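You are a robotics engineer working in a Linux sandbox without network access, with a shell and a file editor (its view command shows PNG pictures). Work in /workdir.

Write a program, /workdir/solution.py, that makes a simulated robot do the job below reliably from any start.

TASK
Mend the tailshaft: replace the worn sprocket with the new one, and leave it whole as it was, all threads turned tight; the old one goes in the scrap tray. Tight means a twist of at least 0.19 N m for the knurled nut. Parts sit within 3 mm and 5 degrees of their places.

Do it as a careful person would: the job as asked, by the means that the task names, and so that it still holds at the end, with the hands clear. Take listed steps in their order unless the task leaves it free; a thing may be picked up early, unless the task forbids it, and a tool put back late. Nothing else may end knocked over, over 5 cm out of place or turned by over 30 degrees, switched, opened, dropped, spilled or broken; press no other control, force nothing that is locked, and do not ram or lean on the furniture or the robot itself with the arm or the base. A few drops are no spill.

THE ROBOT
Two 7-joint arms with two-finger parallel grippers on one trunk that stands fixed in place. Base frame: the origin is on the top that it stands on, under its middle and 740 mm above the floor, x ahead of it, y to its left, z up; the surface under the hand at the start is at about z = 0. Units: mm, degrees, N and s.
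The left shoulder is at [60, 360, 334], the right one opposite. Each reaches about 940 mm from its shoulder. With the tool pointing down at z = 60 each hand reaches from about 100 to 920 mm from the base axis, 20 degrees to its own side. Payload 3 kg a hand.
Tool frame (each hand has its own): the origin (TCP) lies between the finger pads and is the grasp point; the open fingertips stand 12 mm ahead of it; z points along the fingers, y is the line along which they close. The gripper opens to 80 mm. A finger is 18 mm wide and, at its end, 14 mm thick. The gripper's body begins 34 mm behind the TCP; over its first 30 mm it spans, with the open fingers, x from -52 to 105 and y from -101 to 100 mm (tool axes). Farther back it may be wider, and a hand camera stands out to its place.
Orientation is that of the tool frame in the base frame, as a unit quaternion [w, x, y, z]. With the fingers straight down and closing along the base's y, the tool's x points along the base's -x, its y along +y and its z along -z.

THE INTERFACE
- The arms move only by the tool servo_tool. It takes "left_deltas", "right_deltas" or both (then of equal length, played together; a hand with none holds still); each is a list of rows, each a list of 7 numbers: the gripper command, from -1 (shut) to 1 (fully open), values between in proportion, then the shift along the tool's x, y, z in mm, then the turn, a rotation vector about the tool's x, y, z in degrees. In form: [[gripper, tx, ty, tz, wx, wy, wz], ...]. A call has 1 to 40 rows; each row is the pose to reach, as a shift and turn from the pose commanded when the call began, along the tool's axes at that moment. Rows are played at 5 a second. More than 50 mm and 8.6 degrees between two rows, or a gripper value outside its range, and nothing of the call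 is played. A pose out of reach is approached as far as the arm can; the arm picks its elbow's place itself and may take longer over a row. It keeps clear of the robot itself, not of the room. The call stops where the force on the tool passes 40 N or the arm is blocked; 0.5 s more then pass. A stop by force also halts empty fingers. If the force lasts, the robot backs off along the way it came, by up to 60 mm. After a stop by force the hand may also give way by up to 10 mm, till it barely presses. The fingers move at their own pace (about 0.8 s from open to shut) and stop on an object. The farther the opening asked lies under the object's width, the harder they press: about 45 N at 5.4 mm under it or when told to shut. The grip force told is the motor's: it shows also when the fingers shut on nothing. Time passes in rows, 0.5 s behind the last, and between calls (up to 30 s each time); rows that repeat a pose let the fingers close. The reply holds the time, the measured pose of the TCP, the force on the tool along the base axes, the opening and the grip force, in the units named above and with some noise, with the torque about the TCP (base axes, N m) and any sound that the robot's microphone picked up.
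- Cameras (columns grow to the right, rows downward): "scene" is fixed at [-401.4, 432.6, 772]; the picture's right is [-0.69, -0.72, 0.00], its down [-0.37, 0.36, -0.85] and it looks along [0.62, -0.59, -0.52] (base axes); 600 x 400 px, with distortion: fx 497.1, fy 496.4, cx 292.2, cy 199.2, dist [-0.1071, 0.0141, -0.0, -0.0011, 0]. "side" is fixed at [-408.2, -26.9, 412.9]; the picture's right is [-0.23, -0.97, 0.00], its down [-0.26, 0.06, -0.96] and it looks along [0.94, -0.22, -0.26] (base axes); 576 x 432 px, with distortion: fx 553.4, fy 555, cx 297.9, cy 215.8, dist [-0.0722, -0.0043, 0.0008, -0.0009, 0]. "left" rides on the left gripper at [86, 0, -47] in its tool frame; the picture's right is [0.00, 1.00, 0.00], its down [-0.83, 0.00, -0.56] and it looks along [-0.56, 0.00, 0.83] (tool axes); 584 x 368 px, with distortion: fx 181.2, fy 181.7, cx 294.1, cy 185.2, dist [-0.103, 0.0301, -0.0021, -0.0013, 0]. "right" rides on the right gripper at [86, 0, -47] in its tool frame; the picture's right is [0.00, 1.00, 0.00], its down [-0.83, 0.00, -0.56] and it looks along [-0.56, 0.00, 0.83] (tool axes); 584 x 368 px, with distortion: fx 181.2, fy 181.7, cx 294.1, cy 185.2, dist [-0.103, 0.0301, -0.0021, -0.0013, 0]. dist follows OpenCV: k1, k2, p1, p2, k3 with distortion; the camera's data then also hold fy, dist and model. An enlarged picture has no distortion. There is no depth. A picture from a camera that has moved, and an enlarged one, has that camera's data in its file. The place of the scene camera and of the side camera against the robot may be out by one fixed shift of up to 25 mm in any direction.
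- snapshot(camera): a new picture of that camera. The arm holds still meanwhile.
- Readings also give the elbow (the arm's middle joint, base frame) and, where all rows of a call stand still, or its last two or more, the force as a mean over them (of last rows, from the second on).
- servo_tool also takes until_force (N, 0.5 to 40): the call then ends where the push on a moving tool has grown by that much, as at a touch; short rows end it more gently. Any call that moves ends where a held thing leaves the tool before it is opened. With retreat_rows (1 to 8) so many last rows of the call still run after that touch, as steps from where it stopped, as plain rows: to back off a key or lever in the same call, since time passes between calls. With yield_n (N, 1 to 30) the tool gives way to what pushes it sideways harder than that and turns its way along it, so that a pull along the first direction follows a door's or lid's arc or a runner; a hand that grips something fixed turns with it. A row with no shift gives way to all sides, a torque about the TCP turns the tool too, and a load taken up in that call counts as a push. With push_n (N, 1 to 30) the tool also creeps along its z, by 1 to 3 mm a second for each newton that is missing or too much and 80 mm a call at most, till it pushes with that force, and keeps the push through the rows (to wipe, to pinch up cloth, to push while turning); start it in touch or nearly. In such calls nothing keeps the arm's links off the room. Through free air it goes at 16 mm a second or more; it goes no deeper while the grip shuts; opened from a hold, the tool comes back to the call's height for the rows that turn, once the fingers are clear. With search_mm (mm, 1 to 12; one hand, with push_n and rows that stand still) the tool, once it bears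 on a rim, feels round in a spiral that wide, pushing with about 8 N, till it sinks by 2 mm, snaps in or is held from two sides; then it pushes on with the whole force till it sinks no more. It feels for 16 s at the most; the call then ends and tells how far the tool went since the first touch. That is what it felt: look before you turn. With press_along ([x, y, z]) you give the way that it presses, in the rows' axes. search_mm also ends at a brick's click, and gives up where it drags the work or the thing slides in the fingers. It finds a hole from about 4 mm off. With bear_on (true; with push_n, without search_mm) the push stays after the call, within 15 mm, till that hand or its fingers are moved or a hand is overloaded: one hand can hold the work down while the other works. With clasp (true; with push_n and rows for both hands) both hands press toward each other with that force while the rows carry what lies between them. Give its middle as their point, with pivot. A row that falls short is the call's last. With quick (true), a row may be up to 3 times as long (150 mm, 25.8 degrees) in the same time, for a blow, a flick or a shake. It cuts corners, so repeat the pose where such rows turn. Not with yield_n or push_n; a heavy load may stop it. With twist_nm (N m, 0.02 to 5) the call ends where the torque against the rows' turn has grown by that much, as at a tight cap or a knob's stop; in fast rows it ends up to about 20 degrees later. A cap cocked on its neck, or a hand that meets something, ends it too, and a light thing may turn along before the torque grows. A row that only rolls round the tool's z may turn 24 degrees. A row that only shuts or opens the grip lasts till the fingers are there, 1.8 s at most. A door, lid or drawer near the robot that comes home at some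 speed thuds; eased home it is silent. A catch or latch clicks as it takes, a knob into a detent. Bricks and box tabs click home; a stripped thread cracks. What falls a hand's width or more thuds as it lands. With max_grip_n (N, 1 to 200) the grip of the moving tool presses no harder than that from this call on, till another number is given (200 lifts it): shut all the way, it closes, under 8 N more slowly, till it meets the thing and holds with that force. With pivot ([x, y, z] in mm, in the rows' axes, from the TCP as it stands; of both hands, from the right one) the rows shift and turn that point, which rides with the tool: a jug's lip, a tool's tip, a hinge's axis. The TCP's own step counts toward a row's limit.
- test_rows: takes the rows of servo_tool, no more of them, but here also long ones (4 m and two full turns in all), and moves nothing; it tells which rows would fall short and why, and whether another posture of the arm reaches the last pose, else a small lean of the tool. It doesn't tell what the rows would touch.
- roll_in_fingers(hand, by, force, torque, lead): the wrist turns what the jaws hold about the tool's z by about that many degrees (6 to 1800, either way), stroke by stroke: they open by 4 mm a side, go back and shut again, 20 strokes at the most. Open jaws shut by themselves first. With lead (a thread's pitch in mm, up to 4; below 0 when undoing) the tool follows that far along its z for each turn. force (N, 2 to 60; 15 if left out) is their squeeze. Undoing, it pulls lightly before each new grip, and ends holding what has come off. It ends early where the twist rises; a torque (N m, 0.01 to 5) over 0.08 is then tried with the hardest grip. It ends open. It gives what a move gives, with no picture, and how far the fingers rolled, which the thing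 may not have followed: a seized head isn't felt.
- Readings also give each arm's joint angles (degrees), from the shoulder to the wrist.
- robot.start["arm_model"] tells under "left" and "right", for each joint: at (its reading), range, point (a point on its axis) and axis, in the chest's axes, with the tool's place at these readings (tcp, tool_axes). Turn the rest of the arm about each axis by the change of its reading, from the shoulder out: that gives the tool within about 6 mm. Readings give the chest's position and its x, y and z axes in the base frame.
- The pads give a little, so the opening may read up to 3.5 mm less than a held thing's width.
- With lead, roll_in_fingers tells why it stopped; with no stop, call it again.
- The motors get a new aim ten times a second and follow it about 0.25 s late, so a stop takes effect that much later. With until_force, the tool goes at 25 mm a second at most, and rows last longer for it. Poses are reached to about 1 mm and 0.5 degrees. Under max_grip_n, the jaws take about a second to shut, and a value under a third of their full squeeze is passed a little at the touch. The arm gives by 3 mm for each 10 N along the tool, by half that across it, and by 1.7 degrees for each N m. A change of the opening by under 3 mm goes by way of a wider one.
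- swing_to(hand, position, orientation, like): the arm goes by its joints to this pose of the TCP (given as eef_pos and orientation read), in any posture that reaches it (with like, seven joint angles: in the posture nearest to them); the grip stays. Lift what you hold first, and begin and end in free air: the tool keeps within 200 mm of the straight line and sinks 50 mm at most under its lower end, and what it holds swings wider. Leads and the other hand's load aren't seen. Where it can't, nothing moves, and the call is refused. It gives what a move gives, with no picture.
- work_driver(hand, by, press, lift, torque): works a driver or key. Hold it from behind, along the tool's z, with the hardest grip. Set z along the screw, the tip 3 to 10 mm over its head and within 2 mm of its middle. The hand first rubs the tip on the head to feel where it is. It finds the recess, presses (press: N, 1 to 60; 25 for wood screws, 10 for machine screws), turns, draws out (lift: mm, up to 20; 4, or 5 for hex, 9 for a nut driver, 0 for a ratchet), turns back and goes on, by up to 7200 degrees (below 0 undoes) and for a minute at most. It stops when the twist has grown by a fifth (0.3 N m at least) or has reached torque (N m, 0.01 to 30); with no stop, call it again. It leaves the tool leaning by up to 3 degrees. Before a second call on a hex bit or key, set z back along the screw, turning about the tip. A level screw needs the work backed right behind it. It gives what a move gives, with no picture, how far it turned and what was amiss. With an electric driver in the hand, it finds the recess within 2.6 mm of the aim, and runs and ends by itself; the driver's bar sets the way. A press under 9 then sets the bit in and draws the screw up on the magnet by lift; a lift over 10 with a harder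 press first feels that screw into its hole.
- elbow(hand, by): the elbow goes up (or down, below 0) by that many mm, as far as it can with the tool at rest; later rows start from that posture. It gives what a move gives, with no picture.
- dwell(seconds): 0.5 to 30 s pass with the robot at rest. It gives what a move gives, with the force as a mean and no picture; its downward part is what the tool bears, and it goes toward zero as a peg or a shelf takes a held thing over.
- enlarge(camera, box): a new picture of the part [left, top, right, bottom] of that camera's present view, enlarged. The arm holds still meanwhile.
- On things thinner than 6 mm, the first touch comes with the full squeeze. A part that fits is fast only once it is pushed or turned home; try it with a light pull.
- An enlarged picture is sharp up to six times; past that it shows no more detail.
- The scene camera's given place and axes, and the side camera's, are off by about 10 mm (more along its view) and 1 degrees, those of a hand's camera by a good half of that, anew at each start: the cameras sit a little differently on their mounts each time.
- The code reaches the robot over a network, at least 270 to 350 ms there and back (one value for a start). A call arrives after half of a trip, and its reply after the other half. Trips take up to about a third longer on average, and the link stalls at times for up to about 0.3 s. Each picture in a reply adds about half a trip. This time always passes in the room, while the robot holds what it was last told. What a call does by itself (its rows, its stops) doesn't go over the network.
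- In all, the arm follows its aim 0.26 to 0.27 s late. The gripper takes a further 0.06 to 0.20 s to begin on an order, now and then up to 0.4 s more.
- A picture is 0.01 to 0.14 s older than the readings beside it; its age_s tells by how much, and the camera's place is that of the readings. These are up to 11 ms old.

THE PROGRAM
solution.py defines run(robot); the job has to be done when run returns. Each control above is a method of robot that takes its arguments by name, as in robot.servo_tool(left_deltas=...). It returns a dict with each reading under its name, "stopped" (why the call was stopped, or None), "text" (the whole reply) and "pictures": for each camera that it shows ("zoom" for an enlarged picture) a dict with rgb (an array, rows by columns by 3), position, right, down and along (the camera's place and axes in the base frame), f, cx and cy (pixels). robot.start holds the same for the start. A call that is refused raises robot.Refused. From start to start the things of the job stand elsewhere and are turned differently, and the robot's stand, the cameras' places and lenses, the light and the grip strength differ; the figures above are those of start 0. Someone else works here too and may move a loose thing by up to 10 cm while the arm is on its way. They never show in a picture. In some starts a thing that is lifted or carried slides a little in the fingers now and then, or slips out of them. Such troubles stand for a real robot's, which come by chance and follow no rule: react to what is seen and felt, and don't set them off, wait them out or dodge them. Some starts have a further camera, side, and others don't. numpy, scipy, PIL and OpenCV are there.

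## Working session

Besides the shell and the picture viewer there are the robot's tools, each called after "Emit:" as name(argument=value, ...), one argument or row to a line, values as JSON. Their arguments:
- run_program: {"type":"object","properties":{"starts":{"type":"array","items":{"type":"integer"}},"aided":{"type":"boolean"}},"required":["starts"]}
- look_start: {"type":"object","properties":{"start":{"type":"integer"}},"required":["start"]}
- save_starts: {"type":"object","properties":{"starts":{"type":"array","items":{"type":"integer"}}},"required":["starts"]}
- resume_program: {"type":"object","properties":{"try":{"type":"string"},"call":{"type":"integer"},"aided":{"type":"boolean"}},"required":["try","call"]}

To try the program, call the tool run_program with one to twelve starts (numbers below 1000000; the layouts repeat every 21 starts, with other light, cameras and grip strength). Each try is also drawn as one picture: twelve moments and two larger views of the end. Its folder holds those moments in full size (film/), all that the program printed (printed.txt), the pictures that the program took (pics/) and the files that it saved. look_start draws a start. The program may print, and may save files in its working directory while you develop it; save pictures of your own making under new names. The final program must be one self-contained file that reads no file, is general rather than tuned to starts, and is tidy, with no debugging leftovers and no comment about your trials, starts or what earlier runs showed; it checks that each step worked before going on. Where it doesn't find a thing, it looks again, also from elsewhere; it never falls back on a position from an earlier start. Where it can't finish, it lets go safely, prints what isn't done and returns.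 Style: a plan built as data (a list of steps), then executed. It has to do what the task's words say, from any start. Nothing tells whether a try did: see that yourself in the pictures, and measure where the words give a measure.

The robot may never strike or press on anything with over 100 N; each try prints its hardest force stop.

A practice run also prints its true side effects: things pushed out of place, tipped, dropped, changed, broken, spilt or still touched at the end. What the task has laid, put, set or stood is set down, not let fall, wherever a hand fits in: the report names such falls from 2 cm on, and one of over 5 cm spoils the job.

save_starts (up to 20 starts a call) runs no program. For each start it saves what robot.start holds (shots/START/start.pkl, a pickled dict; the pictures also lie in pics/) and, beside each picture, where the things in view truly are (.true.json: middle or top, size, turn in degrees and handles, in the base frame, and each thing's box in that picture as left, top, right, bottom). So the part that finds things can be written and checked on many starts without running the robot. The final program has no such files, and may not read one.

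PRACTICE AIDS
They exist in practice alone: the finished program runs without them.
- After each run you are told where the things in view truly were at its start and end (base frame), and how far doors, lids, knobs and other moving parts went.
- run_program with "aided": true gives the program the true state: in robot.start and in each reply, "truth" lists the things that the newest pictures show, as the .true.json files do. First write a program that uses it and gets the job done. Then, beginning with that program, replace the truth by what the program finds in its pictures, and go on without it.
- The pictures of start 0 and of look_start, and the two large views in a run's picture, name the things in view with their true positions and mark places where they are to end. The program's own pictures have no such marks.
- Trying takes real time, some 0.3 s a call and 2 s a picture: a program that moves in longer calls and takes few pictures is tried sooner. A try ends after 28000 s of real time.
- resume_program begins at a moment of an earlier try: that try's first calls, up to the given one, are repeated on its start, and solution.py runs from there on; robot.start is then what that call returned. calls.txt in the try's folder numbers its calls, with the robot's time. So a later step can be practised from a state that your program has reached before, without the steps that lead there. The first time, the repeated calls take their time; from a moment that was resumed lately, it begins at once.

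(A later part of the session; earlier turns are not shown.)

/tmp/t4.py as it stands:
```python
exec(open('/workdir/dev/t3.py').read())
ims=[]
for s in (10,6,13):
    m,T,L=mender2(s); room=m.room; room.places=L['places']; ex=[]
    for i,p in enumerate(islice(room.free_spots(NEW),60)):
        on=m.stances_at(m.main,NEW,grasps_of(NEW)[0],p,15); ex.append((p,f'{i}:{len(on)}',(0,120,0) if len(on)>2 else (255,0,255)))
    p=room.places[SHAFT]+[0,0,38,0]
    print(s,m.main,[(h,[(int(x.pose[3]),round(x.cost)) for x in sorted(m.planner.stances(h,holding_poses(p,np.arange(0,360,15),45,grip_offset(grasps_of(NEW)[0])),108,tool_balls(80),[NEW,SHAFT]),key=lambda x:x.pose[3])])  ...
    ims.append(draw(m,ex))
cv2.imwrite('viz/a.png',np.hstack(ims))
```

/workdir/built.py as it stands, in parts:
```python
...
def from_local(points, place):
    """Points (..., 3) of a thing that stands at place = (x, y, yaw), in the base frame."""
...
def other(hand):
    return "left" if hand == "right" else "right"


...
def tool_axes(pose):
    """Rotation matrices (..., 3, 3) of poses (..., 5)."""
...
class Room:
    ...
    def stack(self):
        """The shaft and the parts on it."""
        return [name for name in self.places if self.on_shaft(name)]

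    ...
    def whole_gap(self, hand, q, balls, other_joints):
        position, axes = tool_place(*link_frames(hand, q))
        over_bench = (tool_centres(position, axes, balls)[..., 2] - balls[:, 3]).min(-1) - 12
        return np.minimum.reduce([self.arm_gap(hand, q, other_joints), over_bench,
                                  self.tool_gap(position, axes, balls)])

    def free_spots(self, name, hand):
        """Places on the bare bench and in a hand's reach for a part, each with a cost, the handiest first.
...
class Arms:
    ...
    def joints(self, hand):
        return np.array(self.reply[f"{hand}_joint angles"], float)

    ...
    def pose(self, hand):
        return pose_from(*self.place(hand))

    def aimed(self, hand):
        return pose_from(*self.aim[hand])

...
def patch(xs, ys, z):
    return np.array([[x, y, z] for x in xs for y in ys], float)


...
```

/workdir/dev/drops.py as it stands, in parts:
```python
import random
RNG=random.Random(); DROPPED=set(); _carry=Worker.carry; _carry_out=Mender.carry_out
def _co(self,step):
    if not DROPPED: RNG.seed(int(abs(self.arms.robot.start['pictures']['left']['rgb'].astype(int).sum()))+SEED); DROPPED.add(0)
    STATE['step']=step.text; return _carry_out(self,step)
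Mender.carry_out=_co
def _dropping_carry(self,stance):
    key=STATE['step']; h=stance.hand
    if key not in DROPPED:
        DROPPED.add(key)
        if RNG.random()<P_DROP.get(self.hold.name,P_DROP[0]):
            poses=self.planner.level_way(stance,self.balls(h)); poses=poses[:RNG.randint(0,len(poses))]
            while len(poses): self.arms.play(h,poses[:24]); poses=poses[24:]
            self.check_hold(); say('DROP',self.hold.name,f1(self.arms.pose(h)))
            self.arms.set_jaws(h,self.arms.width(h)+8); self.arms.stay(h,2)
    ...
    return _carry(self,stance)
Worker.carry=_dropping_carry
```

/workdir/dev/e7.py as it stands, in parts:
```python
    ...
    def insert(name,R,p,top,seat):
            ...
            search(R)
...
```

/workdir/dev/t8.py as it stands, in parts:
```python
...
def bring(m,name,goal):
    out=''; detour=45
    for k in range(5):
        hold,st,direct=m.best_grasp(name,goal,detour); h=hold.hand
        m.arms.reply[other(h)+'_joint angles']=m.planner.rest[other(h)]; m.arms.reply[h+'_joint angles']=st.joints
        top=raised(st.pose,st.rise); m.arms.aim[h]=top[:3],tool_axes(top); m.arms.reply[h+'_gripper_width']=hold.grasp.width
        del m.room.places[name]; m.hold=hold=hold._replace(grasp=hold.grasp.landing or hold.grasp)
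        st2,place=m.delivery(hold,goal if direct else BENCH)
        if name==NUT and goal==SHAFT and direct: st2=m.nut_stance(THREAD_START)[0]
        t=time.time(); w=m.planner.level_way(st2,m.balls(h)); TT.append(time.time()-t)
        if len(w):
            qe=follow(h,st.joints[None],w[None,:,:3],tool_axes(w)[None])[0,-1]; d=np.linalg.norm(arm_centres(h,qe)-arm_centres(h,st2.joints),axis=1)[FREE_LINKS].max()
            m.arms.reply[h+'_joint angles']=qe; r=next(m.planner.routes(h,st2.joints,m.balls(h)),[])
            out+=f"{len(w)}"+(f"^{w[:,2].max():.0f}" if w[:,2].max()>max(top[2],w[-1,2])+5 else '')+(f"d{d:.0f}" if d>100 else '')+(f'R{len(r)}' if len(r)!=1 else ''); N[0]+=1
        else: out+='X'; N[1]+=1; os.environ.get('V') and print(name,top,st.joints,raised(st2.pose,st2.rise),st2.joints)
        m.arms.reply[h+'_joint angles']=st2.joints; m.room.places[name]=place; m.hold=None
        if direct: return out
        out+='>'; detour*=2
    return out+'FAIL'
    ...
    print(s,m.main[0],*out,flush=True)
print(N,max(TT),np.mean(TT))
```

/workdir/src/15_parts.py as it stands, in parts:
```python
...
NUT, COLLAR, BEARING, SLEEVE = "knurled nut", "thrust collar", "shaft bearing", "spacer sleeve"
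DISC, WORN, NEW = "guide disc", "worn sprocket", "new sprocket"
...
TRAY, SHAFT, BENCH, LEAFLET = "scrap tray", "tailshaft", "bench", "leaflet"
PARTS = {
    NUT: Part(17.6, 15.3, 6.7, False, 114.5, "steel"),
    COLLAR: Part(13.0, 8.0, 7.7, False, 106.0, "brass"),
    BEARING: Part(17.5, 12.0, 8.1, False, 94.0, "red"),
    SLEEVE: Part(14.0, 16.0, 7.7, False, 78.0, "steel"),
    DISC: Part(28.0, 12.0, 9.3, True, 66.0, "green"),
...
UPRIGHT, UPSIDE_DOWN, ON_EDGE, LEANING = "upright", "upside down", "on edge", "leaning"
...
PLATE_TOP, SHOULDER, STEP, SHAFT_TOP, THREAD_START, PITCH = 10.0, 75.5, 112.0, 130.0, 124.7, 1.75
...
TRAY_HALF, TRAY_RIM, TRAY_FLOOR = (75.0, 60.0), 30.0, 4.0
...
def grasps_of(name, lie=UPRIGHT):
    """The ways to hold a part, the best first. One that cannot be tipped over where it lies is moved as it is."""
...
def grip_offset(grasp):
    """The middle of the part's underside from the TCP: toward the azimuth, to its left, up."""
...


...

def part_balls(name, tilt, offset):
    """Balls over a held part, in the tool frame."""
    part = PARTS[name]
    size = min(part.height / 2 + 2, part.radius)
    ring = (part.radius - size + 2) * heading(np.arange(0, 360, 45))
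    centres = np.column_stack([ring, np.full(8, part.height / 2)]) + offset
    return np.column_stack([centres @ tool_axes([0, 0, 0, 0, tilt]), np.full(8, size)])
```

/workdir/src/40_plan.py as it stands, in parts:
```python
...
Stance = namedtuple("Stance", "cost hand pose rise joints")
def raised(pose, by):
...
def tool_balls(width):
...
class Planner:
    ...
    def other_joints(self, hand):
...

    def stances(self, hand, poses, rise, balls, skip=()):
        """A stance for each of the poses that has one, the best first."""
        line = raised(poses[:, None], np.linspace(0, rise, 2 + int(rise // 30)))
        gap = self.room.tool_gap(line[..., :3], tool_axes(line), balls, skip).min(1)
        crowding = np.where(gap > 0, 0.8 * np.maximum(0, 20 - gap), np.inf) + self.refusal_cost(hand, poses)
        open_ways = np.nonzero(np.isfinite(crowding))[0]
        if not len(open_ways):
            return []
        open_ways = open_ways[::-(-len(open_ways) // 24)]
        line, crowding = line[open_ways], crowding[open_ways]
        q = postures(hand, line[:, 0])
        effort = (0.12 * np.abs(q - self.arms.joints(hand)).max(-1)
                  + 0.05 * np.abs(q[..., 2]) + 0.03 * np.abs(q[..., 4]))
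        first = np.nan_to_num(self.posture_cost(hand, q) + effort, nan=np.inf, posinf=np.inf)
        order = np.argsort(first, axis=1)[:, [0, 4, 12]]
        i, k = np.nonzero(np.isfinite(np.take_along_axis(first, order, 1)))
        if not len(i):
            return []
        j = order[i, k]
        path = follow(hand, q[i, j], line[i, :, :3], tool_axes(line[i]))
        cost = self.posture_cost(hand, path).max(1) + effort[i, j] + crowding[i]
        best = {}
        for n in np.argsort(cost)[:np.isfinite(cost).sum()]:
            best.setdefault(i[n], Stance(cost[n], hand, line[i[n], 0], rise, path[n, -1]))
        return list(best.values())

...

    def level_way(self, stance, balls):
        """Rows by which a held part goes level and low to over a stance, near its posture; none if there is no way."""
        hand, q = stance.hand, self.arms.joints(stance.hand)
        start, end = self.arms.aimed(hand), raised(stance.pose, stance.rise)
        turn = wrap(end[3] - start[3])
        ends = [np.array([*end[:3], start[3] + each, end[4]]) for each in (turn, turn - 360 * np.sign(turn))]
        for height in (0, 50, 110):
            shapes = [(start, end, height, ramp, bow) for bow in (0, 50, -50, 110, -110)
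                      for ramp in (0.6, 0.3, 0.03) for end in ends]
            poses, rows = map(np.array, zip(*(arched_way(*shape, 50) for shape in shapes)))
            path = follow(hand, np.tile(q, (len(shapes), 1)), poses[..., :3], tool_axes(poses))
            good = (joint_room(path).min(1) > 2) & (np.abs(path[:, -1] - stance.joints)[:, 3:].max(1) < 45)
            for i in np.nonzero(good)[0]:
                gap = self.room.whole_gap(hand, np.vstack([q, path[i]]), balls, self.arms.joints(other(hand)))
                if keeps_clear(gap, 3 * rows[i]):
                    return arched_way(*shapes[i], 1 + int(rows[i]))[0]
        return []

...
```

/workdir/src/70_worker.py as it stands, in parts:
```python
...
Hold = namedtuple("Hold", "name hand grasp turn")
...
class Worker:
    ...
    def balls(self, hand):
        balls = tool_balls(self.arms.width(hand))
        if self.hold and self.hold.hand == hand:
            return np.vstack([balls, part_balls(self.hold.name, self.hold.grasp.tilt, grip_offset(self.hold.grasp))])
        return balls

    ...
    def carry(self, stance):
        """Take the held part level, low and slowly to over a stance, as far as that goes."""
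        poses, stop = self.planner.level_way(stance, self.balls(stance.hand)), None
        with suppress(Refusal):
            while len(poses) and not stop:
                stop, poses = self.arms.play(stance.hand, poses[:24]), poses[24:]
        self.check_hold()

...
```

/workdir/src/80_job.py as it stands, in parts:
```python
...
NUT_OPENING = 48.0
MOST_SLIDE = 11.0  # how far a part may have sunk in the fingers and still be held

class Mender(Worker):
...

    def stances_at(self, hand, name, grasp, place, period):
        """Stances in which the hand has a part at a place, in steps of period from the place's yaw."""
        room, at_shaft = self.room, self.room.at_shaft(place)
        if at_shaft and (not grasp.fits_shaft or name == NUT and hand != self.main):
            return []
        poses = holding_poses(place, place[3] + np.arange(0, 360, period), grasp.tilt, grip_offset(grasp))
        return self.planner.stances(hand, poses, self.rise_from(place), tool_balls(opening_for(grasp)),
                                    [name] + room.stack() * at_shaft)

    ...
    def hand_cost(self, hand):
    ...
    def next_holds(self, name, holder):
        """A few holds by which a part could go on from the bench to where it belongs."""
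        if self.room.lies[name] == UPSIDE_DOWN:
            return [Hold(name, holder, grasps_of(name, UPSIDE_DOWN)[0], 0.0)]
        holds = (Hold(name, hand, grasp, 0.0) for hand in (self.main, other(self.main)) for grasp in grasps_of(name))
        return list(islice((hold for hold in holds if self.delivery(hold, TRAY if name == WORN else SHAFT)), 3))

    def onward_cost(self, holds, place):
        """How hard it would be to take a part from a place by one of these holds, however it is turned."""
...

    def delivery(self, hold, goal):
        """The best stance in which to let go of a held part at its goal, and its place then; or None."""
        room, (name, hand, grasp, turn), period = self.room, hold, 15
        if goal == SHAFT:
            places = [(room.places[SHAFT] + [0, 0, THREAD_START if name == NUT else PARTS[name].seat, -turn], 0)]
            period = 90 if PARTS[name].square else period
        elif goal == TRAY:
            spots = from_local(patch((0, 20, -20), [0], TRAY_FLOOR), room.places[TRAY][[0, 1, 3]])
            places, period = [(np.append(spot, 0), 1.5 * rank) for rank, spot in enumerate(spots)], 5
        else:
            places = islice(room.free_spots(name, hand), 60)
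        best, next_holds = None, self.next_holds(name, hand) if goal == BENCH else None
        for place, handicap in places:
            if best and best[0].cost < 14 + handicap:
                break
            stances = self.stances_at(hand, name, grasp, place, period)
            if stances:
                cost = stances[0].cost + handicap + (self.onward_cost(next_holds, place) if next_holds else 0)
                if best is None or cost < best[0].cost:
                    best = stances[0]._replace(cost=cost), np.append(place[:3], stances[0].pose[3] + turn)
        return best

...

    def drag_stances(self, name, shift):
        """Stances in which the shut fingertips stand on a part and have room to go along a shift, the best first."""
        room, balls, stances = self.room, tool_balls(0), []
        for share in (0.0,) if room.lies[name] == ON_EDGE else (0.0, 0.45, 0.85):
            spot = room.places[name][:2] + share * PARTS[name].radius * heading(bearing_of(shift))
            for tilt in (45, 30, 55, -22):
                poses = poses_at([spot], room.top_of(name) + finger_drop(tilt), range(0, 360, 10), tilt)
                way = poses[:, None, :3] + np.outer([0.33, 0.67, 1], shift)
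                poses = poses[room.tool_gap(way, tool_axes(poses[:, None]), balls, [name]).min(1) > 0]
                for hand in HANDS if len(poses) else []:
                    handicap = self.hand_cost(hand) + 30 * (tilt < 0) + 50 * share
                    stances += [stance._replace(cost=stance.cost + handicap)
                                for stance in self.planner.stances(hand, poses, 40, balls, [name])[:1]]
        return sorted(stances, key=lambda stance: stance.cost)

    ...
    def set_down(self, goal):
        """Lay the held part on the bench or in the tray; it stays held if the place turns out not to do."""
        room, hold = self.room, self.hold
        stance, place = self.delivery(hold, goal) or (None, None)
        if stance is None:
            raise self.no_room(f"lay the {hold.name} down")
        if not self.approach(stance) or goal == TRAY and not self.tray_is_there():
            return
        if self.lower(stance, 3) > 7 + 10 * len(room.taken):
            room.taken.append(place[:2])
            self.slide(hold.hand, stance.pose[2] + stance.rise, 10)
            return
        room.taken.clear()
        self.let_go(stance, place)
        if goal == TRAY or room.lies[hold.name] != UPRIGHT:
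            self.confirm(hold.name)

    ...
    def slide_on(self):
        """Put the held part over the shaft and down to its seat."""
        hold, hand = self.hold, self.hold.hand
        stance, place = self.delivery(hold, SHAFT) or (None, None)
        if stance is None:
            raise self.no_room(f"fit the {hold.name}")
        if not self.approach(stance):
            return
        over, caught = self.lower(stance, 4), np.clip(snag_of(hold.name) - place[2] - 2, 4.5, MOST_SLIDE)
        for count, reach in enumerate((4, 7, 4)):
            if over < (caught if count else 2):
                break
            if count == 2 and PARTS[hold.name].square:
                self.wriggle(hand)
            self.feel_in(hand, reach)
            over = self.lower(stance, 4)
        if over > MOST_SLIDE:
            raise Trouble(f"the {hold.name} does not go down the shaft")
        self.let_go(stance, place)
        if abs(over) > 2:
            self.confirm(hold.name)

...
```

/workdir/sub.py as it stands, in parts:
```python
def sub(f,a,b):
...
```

```bash
cd /workdir; cat dev/t3.py | head -40; (timeout 550 python3 dev/t8.py 0 1 2 3 4 5 6 7 8 9 > /tmp/a.txt 2>&1 & timeout 550 python3 dev/t8.py 10 11 12 13 14 15 16 17 18 19 20 > /tmp/b.txt 2>&1; wait); cat /tmp/a.txt /tmp/b.txt | cut -c1-220
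```

```text
# offline run of the planning part with the real survey results; draws a map
import sys,os,pickle
exec(open('/workdir/dev/t2.py').read().split("if __name__=='__main__':\n  rng")[0])
np.set_printoptions(precision=0,suppress=True,linewidth=160)
def real(s):
    for f in (f'data/r20_{s}.pkl',f'data/r18_{s}.pkl'):
        if os.path.exists(f): return pickle.load(open(f,'rb'))
def mender2(s):
    L=real(s); m,T=mender(s)
    if L: m.room.leaflet=L['leaflet']; m.room.seen_low=L['low']; m.room.add_view(L['low'])
    return m,T,L
def draw(m,extra=(),k=0.55):
    room=m.room; S=room.places[SHAFT]; n=int(1000*k)
    X,Y=np.meshgrid(S[0]+500-np.arange(n)/k,S[1]+500-np.arange(n)/k,indexing='ij'); P=np.dstack([X,Y,0*X+1])
    im=np.full((n,n,3),255,'u1'); im[on_grid(room.seen_low*1.,P)>.5]=(230,210,190); im[on_grid(room.from_tall,P)<0]=(120,120,120); im[on_grid(room.from_walls,P)<0]=(60,60,60)
    if room.leaflet is not None: im[from_leaflet(P,room.leaflet)<0]=(150,220,220)
    im[beside_solids(P,np.vstack([room.solids(),MAST_PLATE])).min(-1)<0]=(0,0,160)
    def px(p): return int((S[1]+500-p[1])*k),int((S[0]+500-p[0])*k)
    for name,p in room.places.items(): cv2.putText(im,name.split()[0][:3],px(p),0,.4,(0,0,0))
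    for p,t,c in extra: cv2.circle(im,px(p),2,c,-1); cv2.putText(im,t,px(p),0,.35,c)
    return im
0 l 12 11 15 20 19 | 21>11 9 19 18 17R2 11 16
1 l 11 14 12 10 16 | 20>14 14R2 23 9 12 X 13
2 l 18 17 17R2 X 27 | 15>12 X>X 27 X 24R2 18R2 16R2
3 l 12 15 10 23 33^212 | 16>15 12 33^212 22 9R2 14 17
4 l 12 11 9 19 22 | 35^217>X 12 22R2 20 9 11 18
5 l 13 12 11 12 17 | 24d165R2>23^137d129R2 10 17 12 10 11 14
6 l 12 9 11 16 22 | 13>9 21^113>16 22 20R2 9R2 9 16
7 r 12 11 12 11 16 | 12>16 10 16 11 11 11 11
8 l 11 13 12 11 15 | 23>23 13^114>9 15 11 12 13 X
9 l 9 19d224R2 20 18 19 | 19>8 X>22 22 18 19 X 9d186
[125, 9] 0.43976879119873047 0.08154148308198843
10 l 12 11 11 15 22 | X>X 20 22 16 11 11R2 17
11 r 13 12 12 17 26 | 9>20^140 13 26d108R2 16 12 11 14
12 l 12 11 11 16 22 | 22d118R2>15 13 22 16 12 19d111R2 13
13 l 11d183R2 16 19 19 22 | 23>14 X 19 18 16 18 20d108
14 r 13 11 10 19 11 | 12>23 13 15 18 12 11 22
15 l 14 14 15 40^272 X | 17d130>20^137 X>X X 41^272 16 15 18
16 l 13 11 11 22 9 | 21>13 27^116>27R2 9 17 11 11 16
17 r 15 12 16 24 38^272 | 28>X 18 38^272 24R2 14R2 15 14
18 r 11 11 12 11 11 | 16>X X>16d128R2 11 11 11R2 11 11
19 l 11 17 11 13 14 | 19>18 X 14 14 11 14 12
20 l 12 11 10 22 19 | 9>12 11 20R2 17R2 10 10R2 18
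[135, 11] 0.5160818099975586 0.08320505325108359
```

```bash
cd /workdir; cp -r src src_040; python3 - <<'EOF'
import sys
sys.path.insert(0,'/workdir')
from sub import sub
# planner: effort and level ways are reckoned from a start stance
sub('40_plan.py', '''    def stances(self, hand, poses, rise, balls, skip=()):
        """A stance for each of the poses that has one, the best first."""''',
'''    def present(self, hand):
        return Stance(0.0, hand, self.arms.aimed(hand), 0.0, self.arms.joints(hand))

    def stances(self, hand, poses, rise, balls, skip=(), start=None):
        """A stance for each of the poses that has one, the best first; the arm comes from start, or from where it is."""''')
sub('40_plan.py', '''        effort = (0.12 * np.abs(q - self.arms.joints(hand)).max(-1)
''', '''        effort = (0.12 * np.abs(q - (start or self.present(hand)).joints).max(-1)
''')
sub('40_plan.py', '''    def level_way(self, stance, balls):
        """Rows by which a held part goes level and low to over a stance, near its posture; none if there is no way."""
        hand, q = stance.hand, self.arms.joints(stance.hand)
        start, end = self.arms.aimed(hand), raised(stance.pose, stance.rise)
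''', '''    def level_way(self, first, stance, balls):
        """Rows by which a held part goes level and low from over one stance to over another; none if there is no way."""
        hand, q = stance.hand, first.joints
        start, end = raised(first.pose, first.rise), raised(stance.pose, stance.rise)
''')
sub('40_plan.py', '''                gap = self.room.whole_gap(hand, np.vstack([q, path[i]]), balls, self.arms.joints(other(hand)))''',
'''                gap = self.room.whole_gap(hand, np.vstack([q, path[i]]), balls, self.other_joints(hand))''')
sub('70_worker.py', '''        poses, stop = self.planner.level_way(stance, self.balls(stance.hand)), None''',
'''        poses, stop = self.planner.level_way(self.planner.present(stance.hand), stance, self.balls(stance.hand)), None''')
sub('80_job.py', 'def stances_at(self, hand, name, grasp, place, period):', 'def stances_at(self, hand, name, grasp, place, period, start=None):')
sub('80_job.py', '''[name] + room.stack() * at_shaft)''', '''[name] + room.stack() * at_shaft, start)''')
s=open('/workdir/src/80_job.py').read()
a=s.index('    def delivery(self'); b=s.index('    def drag_stances')
s=s[:a]+'''    def deliveries(self, hold, goal, start=None):
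        """Stances in which to let go of a held part at its goal, each with the part's place then, the best first."""
        room, (name, hand, grasp, turn), period = self.room, hold, 15
        if goal == SHAFT:
            places = [(room.places[SHAFT] + [0, 0, THREAD_START if name == NUT else PARTS[name].seat, -turn], 0)]
            period = 90 if PARTS[name].square else period
        elif goal == TRAY:
            spots = from_local(patch((0, 20, -20), [0], TRAY_FLOOR), room.places[TRAY][[0, 1, 3]])
            places, period = [(np.append(spot, 0), 1.5 * rank) for rank, spot in enumerate(spots)], 5
        else:
            places = islice(room.free_spots(name, hand), 60)
        found, next_holds = [], self.next_holds(name, hand) if goal == BENCH else None
        for place, handicap in places:
            if found and found[0][0].cost < 14 + handicap:
                break
            stances = self.stances_at(hand, name, grasp, place, period, start)
            handicap += self.onward_cost(next_holds, place) if stances and next_holds else 0
            found += [(each._replace(cost=each.cost + handicap), np.append(place[:3], each.pose[3] + turn))
                      for each in stances]
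            found.sort(key=lambda way: way[0].cost)
        return found

    def delivery(self, hold, goal, start):
        """The best of those from a start, else (None, None). A part that is carried low does not fall far."""
        ways, tried = self.deliveries(hold, goal, start), []
        balls = np.vstack([tool_balls(hold.grasp.width), part_balls(hold.name, hold.grasp)])
        for stance, place in ways:
            if len(tried) == 6 or stance.cost > ways[0][0].cost + SWING_COST:
                break
            if all(np.abs(stance.joints - each.joints).max() > 30 for each in tried):
                if len(self.planner.level_way(start, stance, balls)):
                    return stance, place
                tried.append(stance)
        return (ways[0][0]._replace(cost=ways[0][0].cost + SWING_COST), ways[0][1]) if ways else (None, None)

    def best_grasp(self, name, goal, detour):
        """How to take a part: the hold, the stance, and whether that hold gets it to its goal; or None."""
        place, lie, ways = self.room.places[name], self.room.lies[name], []
        for hand in (self.main, other(self.main)):
            for rank, grasp in enumerate(grasps_of(name, lie)):
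                handicap = self.hand_cost(hand) + 2 * rank
                if ways and (lie != UPRIGHT or min(way[0] for way in ways) < 25 + handicap):
                    break
                keyed = goal == SHAFT and grasp.fits_shaft and PARTS[name].square
                for stance in self.stances_at(hand, name, grasp, place, grasp.period)[:4 if keyed else 1]:
                    hold = Hold(name, hand, grasp, place[3] - stance.pose[3])
                    onward = None if grasp.landing else self.delivery(hold, goal, stance)[0]
                    cost = handicap + stance.cost + (onward.cost if onward else detour)
                    ways.append((cost, hold, stance, bool(onward)))
        return min(ways, key=lambda way: way[0])[1:] if ways else None

'''+s[b:]
s=s.replace('if self.delivery(hold, TRAY if name == WORN else SHAFT)), 3))','if self.deliveries(hold, TRAY if name == WORN else SHAFT)), 3))')
s=s.replace('self.delivery(hold, goal) or (None, None)','self.delivery(hold, goal, self.planner.present(hold.hand))')
s=s.replace('self.delivery(hold, SHAFT) or (None, None)','self.delivery(hold, SHAFT, self.planner.present(hand))')
s=s.replace('''MOST_SLIDE = 11.0''','''SWING_COST = 30.0  # of carrying a part by a swing, where there is no level way
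MOST_SLIDE = 11.0''')
open('/workdir/src/80_job.py','w').write(s)
sub('15_parts.py','''def part_balls(name, tilt, offset):''','''def part_balls(name, grasp):''')
sub('15_parts.py','''np.full(8, part.height / 2)]) + offset
    return np.column_stack([centres @ tool_axes([0, 0, 0, 0, tilt]),''','''np.full(8, part.height / 2)]) + grip_offset(grasp)
    return np.column_stack([centres @ tool_axes([0, 0, 0, 0, grasp.tilt]),''')
sub('70_worker.py','part_balls(self.hold.name, self.hold.grasp.tilt, grip_offset(self.hold.grasp))','part_balls(self.hold.name, self.hold.grasp)')
EOF
./build.sh
sed -i 's/st2,place=m.delivery(hold,goal if direct else BENCH)/t=time.time(); st2,place=m.delivery(hold,goal if direct else BENCH,m.planner.present(h)); TD.append(time.time()-t)/; s/m.planner.level_way(st2,/m.planner.level_way(m.planner.present(h),st2,/; s/^TT=\[\];/TD=[];TG=[];TT=[];/; s/hold,st,direct=m.best_grasp(name,goal,detour); h=hold.hand/t=time.time(); hold,st,direct=m.best_grasp(name,goal,detour); h=hold.hand; TG.append(time.time()-t)/; s/^print(N,max(TT),np.mean(TT))/print(N,"deliver",round(max(TD),1),round(np.mean(TD),1),"grasp",round(max(TG),1),round(np.mean(TG),1))/' dev/t8.py
sed -i 's/m.planner.level_way(stance,/m.planner.level_way(m.planner.present(h),stance,/; s/self.planner.level_way(stance,/self.planner.level_way(self.planner.present(h),stance,/' dev/drops.py
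head -3 dev/t2.py | cut -c1-160
(timeout 570 python3 dev/t8.py 0 1 2 3 4 5 6 7 8 9 > /tmp/a.txt 2>&1 & timeout 570 python3 dev/t8.py 10 11 12 13 14 15 16 17 18 19 20 > /tmp/b.txt 2>&1; wait); cat /tmp/a.txt /tmp/b.txt | cut -c1-220
```

```text
2034 built.py
# offline feasibility of grasping NEW at its start place and at moved places
import sys,time,os
exec(open('/workdir/dev/t1.py').read().split("if __name__")[0].replace('class FakeArms','class FakeArms0'))
0 l 12 11 15 20 19 | 21>11 9 19 18 17R2 11 16
1 l 11 14 12 10 16 | 20>14 14R2 23 9 12 14d113 X
2 l 18 17 17R2 27 18 | 15>12 X>X 18 27 24R2 18R2 16R2
3 l 12 15 10 23 33^212 | 16>15 12 33^212 22R2 9 14 17
4 l 12 11 9 19 22 | 35^217>45^200 12 22R2 20 9 11 18
5 l 13 12 11 12 17 | 24d165R2>23^137d129R2 10 17 12 10 11 14
6 l 12 9 11 16 22 | 13>9 21^113>16 22 20R2 9R2 9 16
7 r 12 11 12 11 16 | 12>16 10 16 11 11 11 11
8 l 11 13 12 11 15 | 23>23 13^114>9 15 11 12 13 X
9 l 9 19d224R2 20 18 19 | 19>8 33^126>29 19 18 19 13 20d108
[130, 4] deliver 4.1 0.5 grasp 8.1 0.9
10 l 12 11 11 15 22 | 18^217>27^140 20 22 16 11 11R2 17
11 r 13 12 12 17 26 | 9>20^140 13 26d108R2 16 12 11 14
12 l 12 11 11 16 22 | 22d118R2>15 13 22 16 12 19d111R2 13
13 l 11d183R2 16 18 16 18 | 20>14 X 18 19 18 19 20d108
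14 r 13 11 10 19 11 | 12>23 13 15 18 12 11 22
15 l 14 14 15 40^272 20 | 21>20^137 X>41^277 20 41^272 16 15 18
16 l 13 11 11 22 9 | 21>13 27^116>27 9 17 11 11 16
17 r 15 12 16 24 38^272 | 28>18^129 18 38^272 24R2 14R2 15 14
18 r 11 11 12 11 11 | 16>31 22^118d146R2>15 11 11 11 11 11
19 l 11 17 11 13 14 | 19>18 9 14 14 11 14 12
20 l 12 11 10 22 19 | 9>12 11 20R2 17R2 10 10R2 18
[144, 2] deliver 3.6 0.5 grasp 8.4 1.0
```

```bash
cd /workdir && md5sum solution.py dev/built_040.py built.py && wc -l solution.py built.py && awk 'length>120 {print FILENAME": "FNR}' built.py; diff <(cat dev/built_040.py) built.py | head -300
```

```text
e3892b2c0ee23c901b26d789571bc96a  solution.py
e3892b2c0ee23c901b26d789571bc96a  dev/built_040.py
979388e9c9dda562762ad7f7ee36e9b4  built.py
  2017 solution.py
  2034 built.py
  4051 total
built.py: 659
built.py: 716
168c168
< def part_balls(name, tilt, offset):
---
> def part_balls(name, grasp):
173,174c173,174
<     centres = np.column_stack([ring, np.full(8, part.height / 2)]) + offset
<     return np.column_stack([centres @ tool_axes([0, 0, 0, 0, tilt]), np.full(8, size)])
---
>     centres = np.column_stack([ring, np.full(8, part.height / 2)]) + grip_offset(grasp)
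>     return np.column_stack([centres @ tool_axes([0, 0, 0, 0, grasp.tilt]), np.full(8, size)])
655,656c655,659
<     def stances(self, hand, poses, rise, balls, skip=()):
<         """A stance for each of the poses that has one, the best first."""
---
>     def present(self, hand):
>         return Stance(0.0, hand, self.arms.aimed(hand), 0.0, self.arms.joints(hand))
> 
>     def stances(self, hand, poses, rise, balls, skip=(), start=None):
>         """A stance for each of the poses that has one, the best first; the arm comes from start, or from where it is."""
666c669
<         effort = (0.12 * np.abs(q - self.arms.joints(hand)).max(-1)
---
>         effort = (0.12 * np.abs(q - (start or self.present(hand)).joints).max(-1)
712,715c715,718
<     def level_way(self, stance, balls):
<         """Rows by which a held part goes level and low to over a stance, near its posture; none if there is no way."""
<         hand, q = stance.hand, self.arms.joints(stance.hand)
<         start, end = self.arms.aimed(hand), raised(stance.pose, stance.rise)
---
>     def level_way(self, first, stance, balls):
>         """Rows by which a held part goes level and low from over one stance to over another; none if there is no way."""
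>         hand, q = stance.hand, first.joints
>         start, end = raised(first.pose, first.rise), raised(stance.pose, stance.rise)
725c728
<                 gap = self.room.whole_gap(hand, np.vstack([q, path[i]]), balls, self.arms.joints(other(hand)))
---
>                 gap = self.room.whole_gap(hand, np.vstack([q, path[i]]), balls, self.other_joints(hand))
1224c1227
<             return np.vstack([balls, part_balls(self.hold.name, self.hold.grasp.tilt, grip_offset(self.hold.grasp))])
---
>             return np.vstack([balls, part_balls(self.hold.name, self.hold.grasp)])
1259c1262
<         poses, stop = self.planner.level_way(stance, self.balls(stance.hand)), None
---
>         poses, stop = self.planner.level_way(self.planner.present(stance.hand), stance, self.balls(stance.hand)), None
1509a1513
> SWING_COST = 30.0  # of carrying a part by a swing, where there is no level way
1547c1551
<     def stances_at(self, hand, name, grasp, place, period):
---
>     def stances_at(self, hand, name, grasp, place, period, start=None):
1554c1558
<                                     [name] + room.stack() * at_shaft)
---
>                                     [name] + room.stack() * at_shaft, start)
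1575c1579
<         return list(islice((hold for hold in holds if self.delivery(hold, TRAY if name == WORN else SHAFT)), 3))
---
>         return list(islice((hold for hold in holds if self.deliveries(hold, TRAY if name == WORN else SHAFT)), 3))
1586,1587c1590,1591
<     def delivery(self, hold, goal):
<         """The best stance in which to let go of a held part at its goal, and its place then; or None."""
---
>     def deliveries(self, hold, goal, start=None):
>         """Stances in which to let go of a held part at its goal, each with the part's place then, the best first."""
1597c1601
<         best, next_holds = None, self.next_holds(name, hand) if goal == BENCH else None
---
>         found, next_holds = [], self.next_holds(name, hand) if goal == BENCH else None
1599c1603
<             if best and best[0].cost < 14 + handicap:
---
>             if found and found[0][0].cost < 14 + handicap:
1601,1606c1605,1623
<             stances = self.stances_at(hand, name, grasp, place, period)
<             if stances:
<                 cost = stances[0].cost + handicap + (self.onward_cost(next_holds, place) if next_holds else 0)
<                 if best is None or cost < best[0].cost:
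<                     best = stances[0]._replace(cost=cost), np.append(place[:3], stances[0].pose[3] + turn)
<         return best
---
>             stances = self.stances_at(hand, name, grasp, place, period, start)
>             handicap += self.onward_cost(next_holds, place) if stances and next_holds else 0
>             found += [(each._replace(cost=each.cost + handicap), np.append(place[:3], each.pose[3] + turn))
>                       for each in stances]
>             found.sort(key=lambda way: way[0].cost)
>         return found
> 
>     def delivery(self, hold, goal, start):
>         """The best of those from a start, else (None, None). A part that is carried low does not fall far."""
>         ways, tried = self.deliveries(hold, goal, start), []
>         balls = np.vstack([tool_balls(hold.grasp.width), part_balls(hold.name, hold.grasp)])
>         for stance, place in ways:
>             if len(tried) == 6 or stance.cost > ways[0][0].cost + SWING_COST:
>                 break
>             if all(np.abs(stance.joints - each.joints).max() > 30 for each in tried):
>                 if len(self.planner.level_way(start, stance, balls)):
>                     return stance, place
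>                 tried.append(stance)
>         return (ways[0][0]._replace(cost=ways[0][0].cost + SWING_COST), ways[0][1]) if ways else (None, None)
1619,1620c1636,1637
<                     onward = None if grasp.landing else self.delivery(hold, goal)
<                     cost = handicap + stance.cost + (onward[0].cost if onward else detour)
---
>                     onward = None if grasp.landing else self.delivery(hold, goal, stance)[0]
>                     cost = handicap + stance.cost + (onward.cost if onward else detour)
1751c1768
<         stance, place = self.delivery(hold, goal) or (None, None)
---
>         stance, place = self.delivery(hold, goal, self.planner.present(hold.hand))
1797c1814
<         stance, place = self.delivery(hold, SHAFT) or (None, None)
---
>         stance, place = self.delivery(hold, SHAFT, self.planner.present(hand))
```

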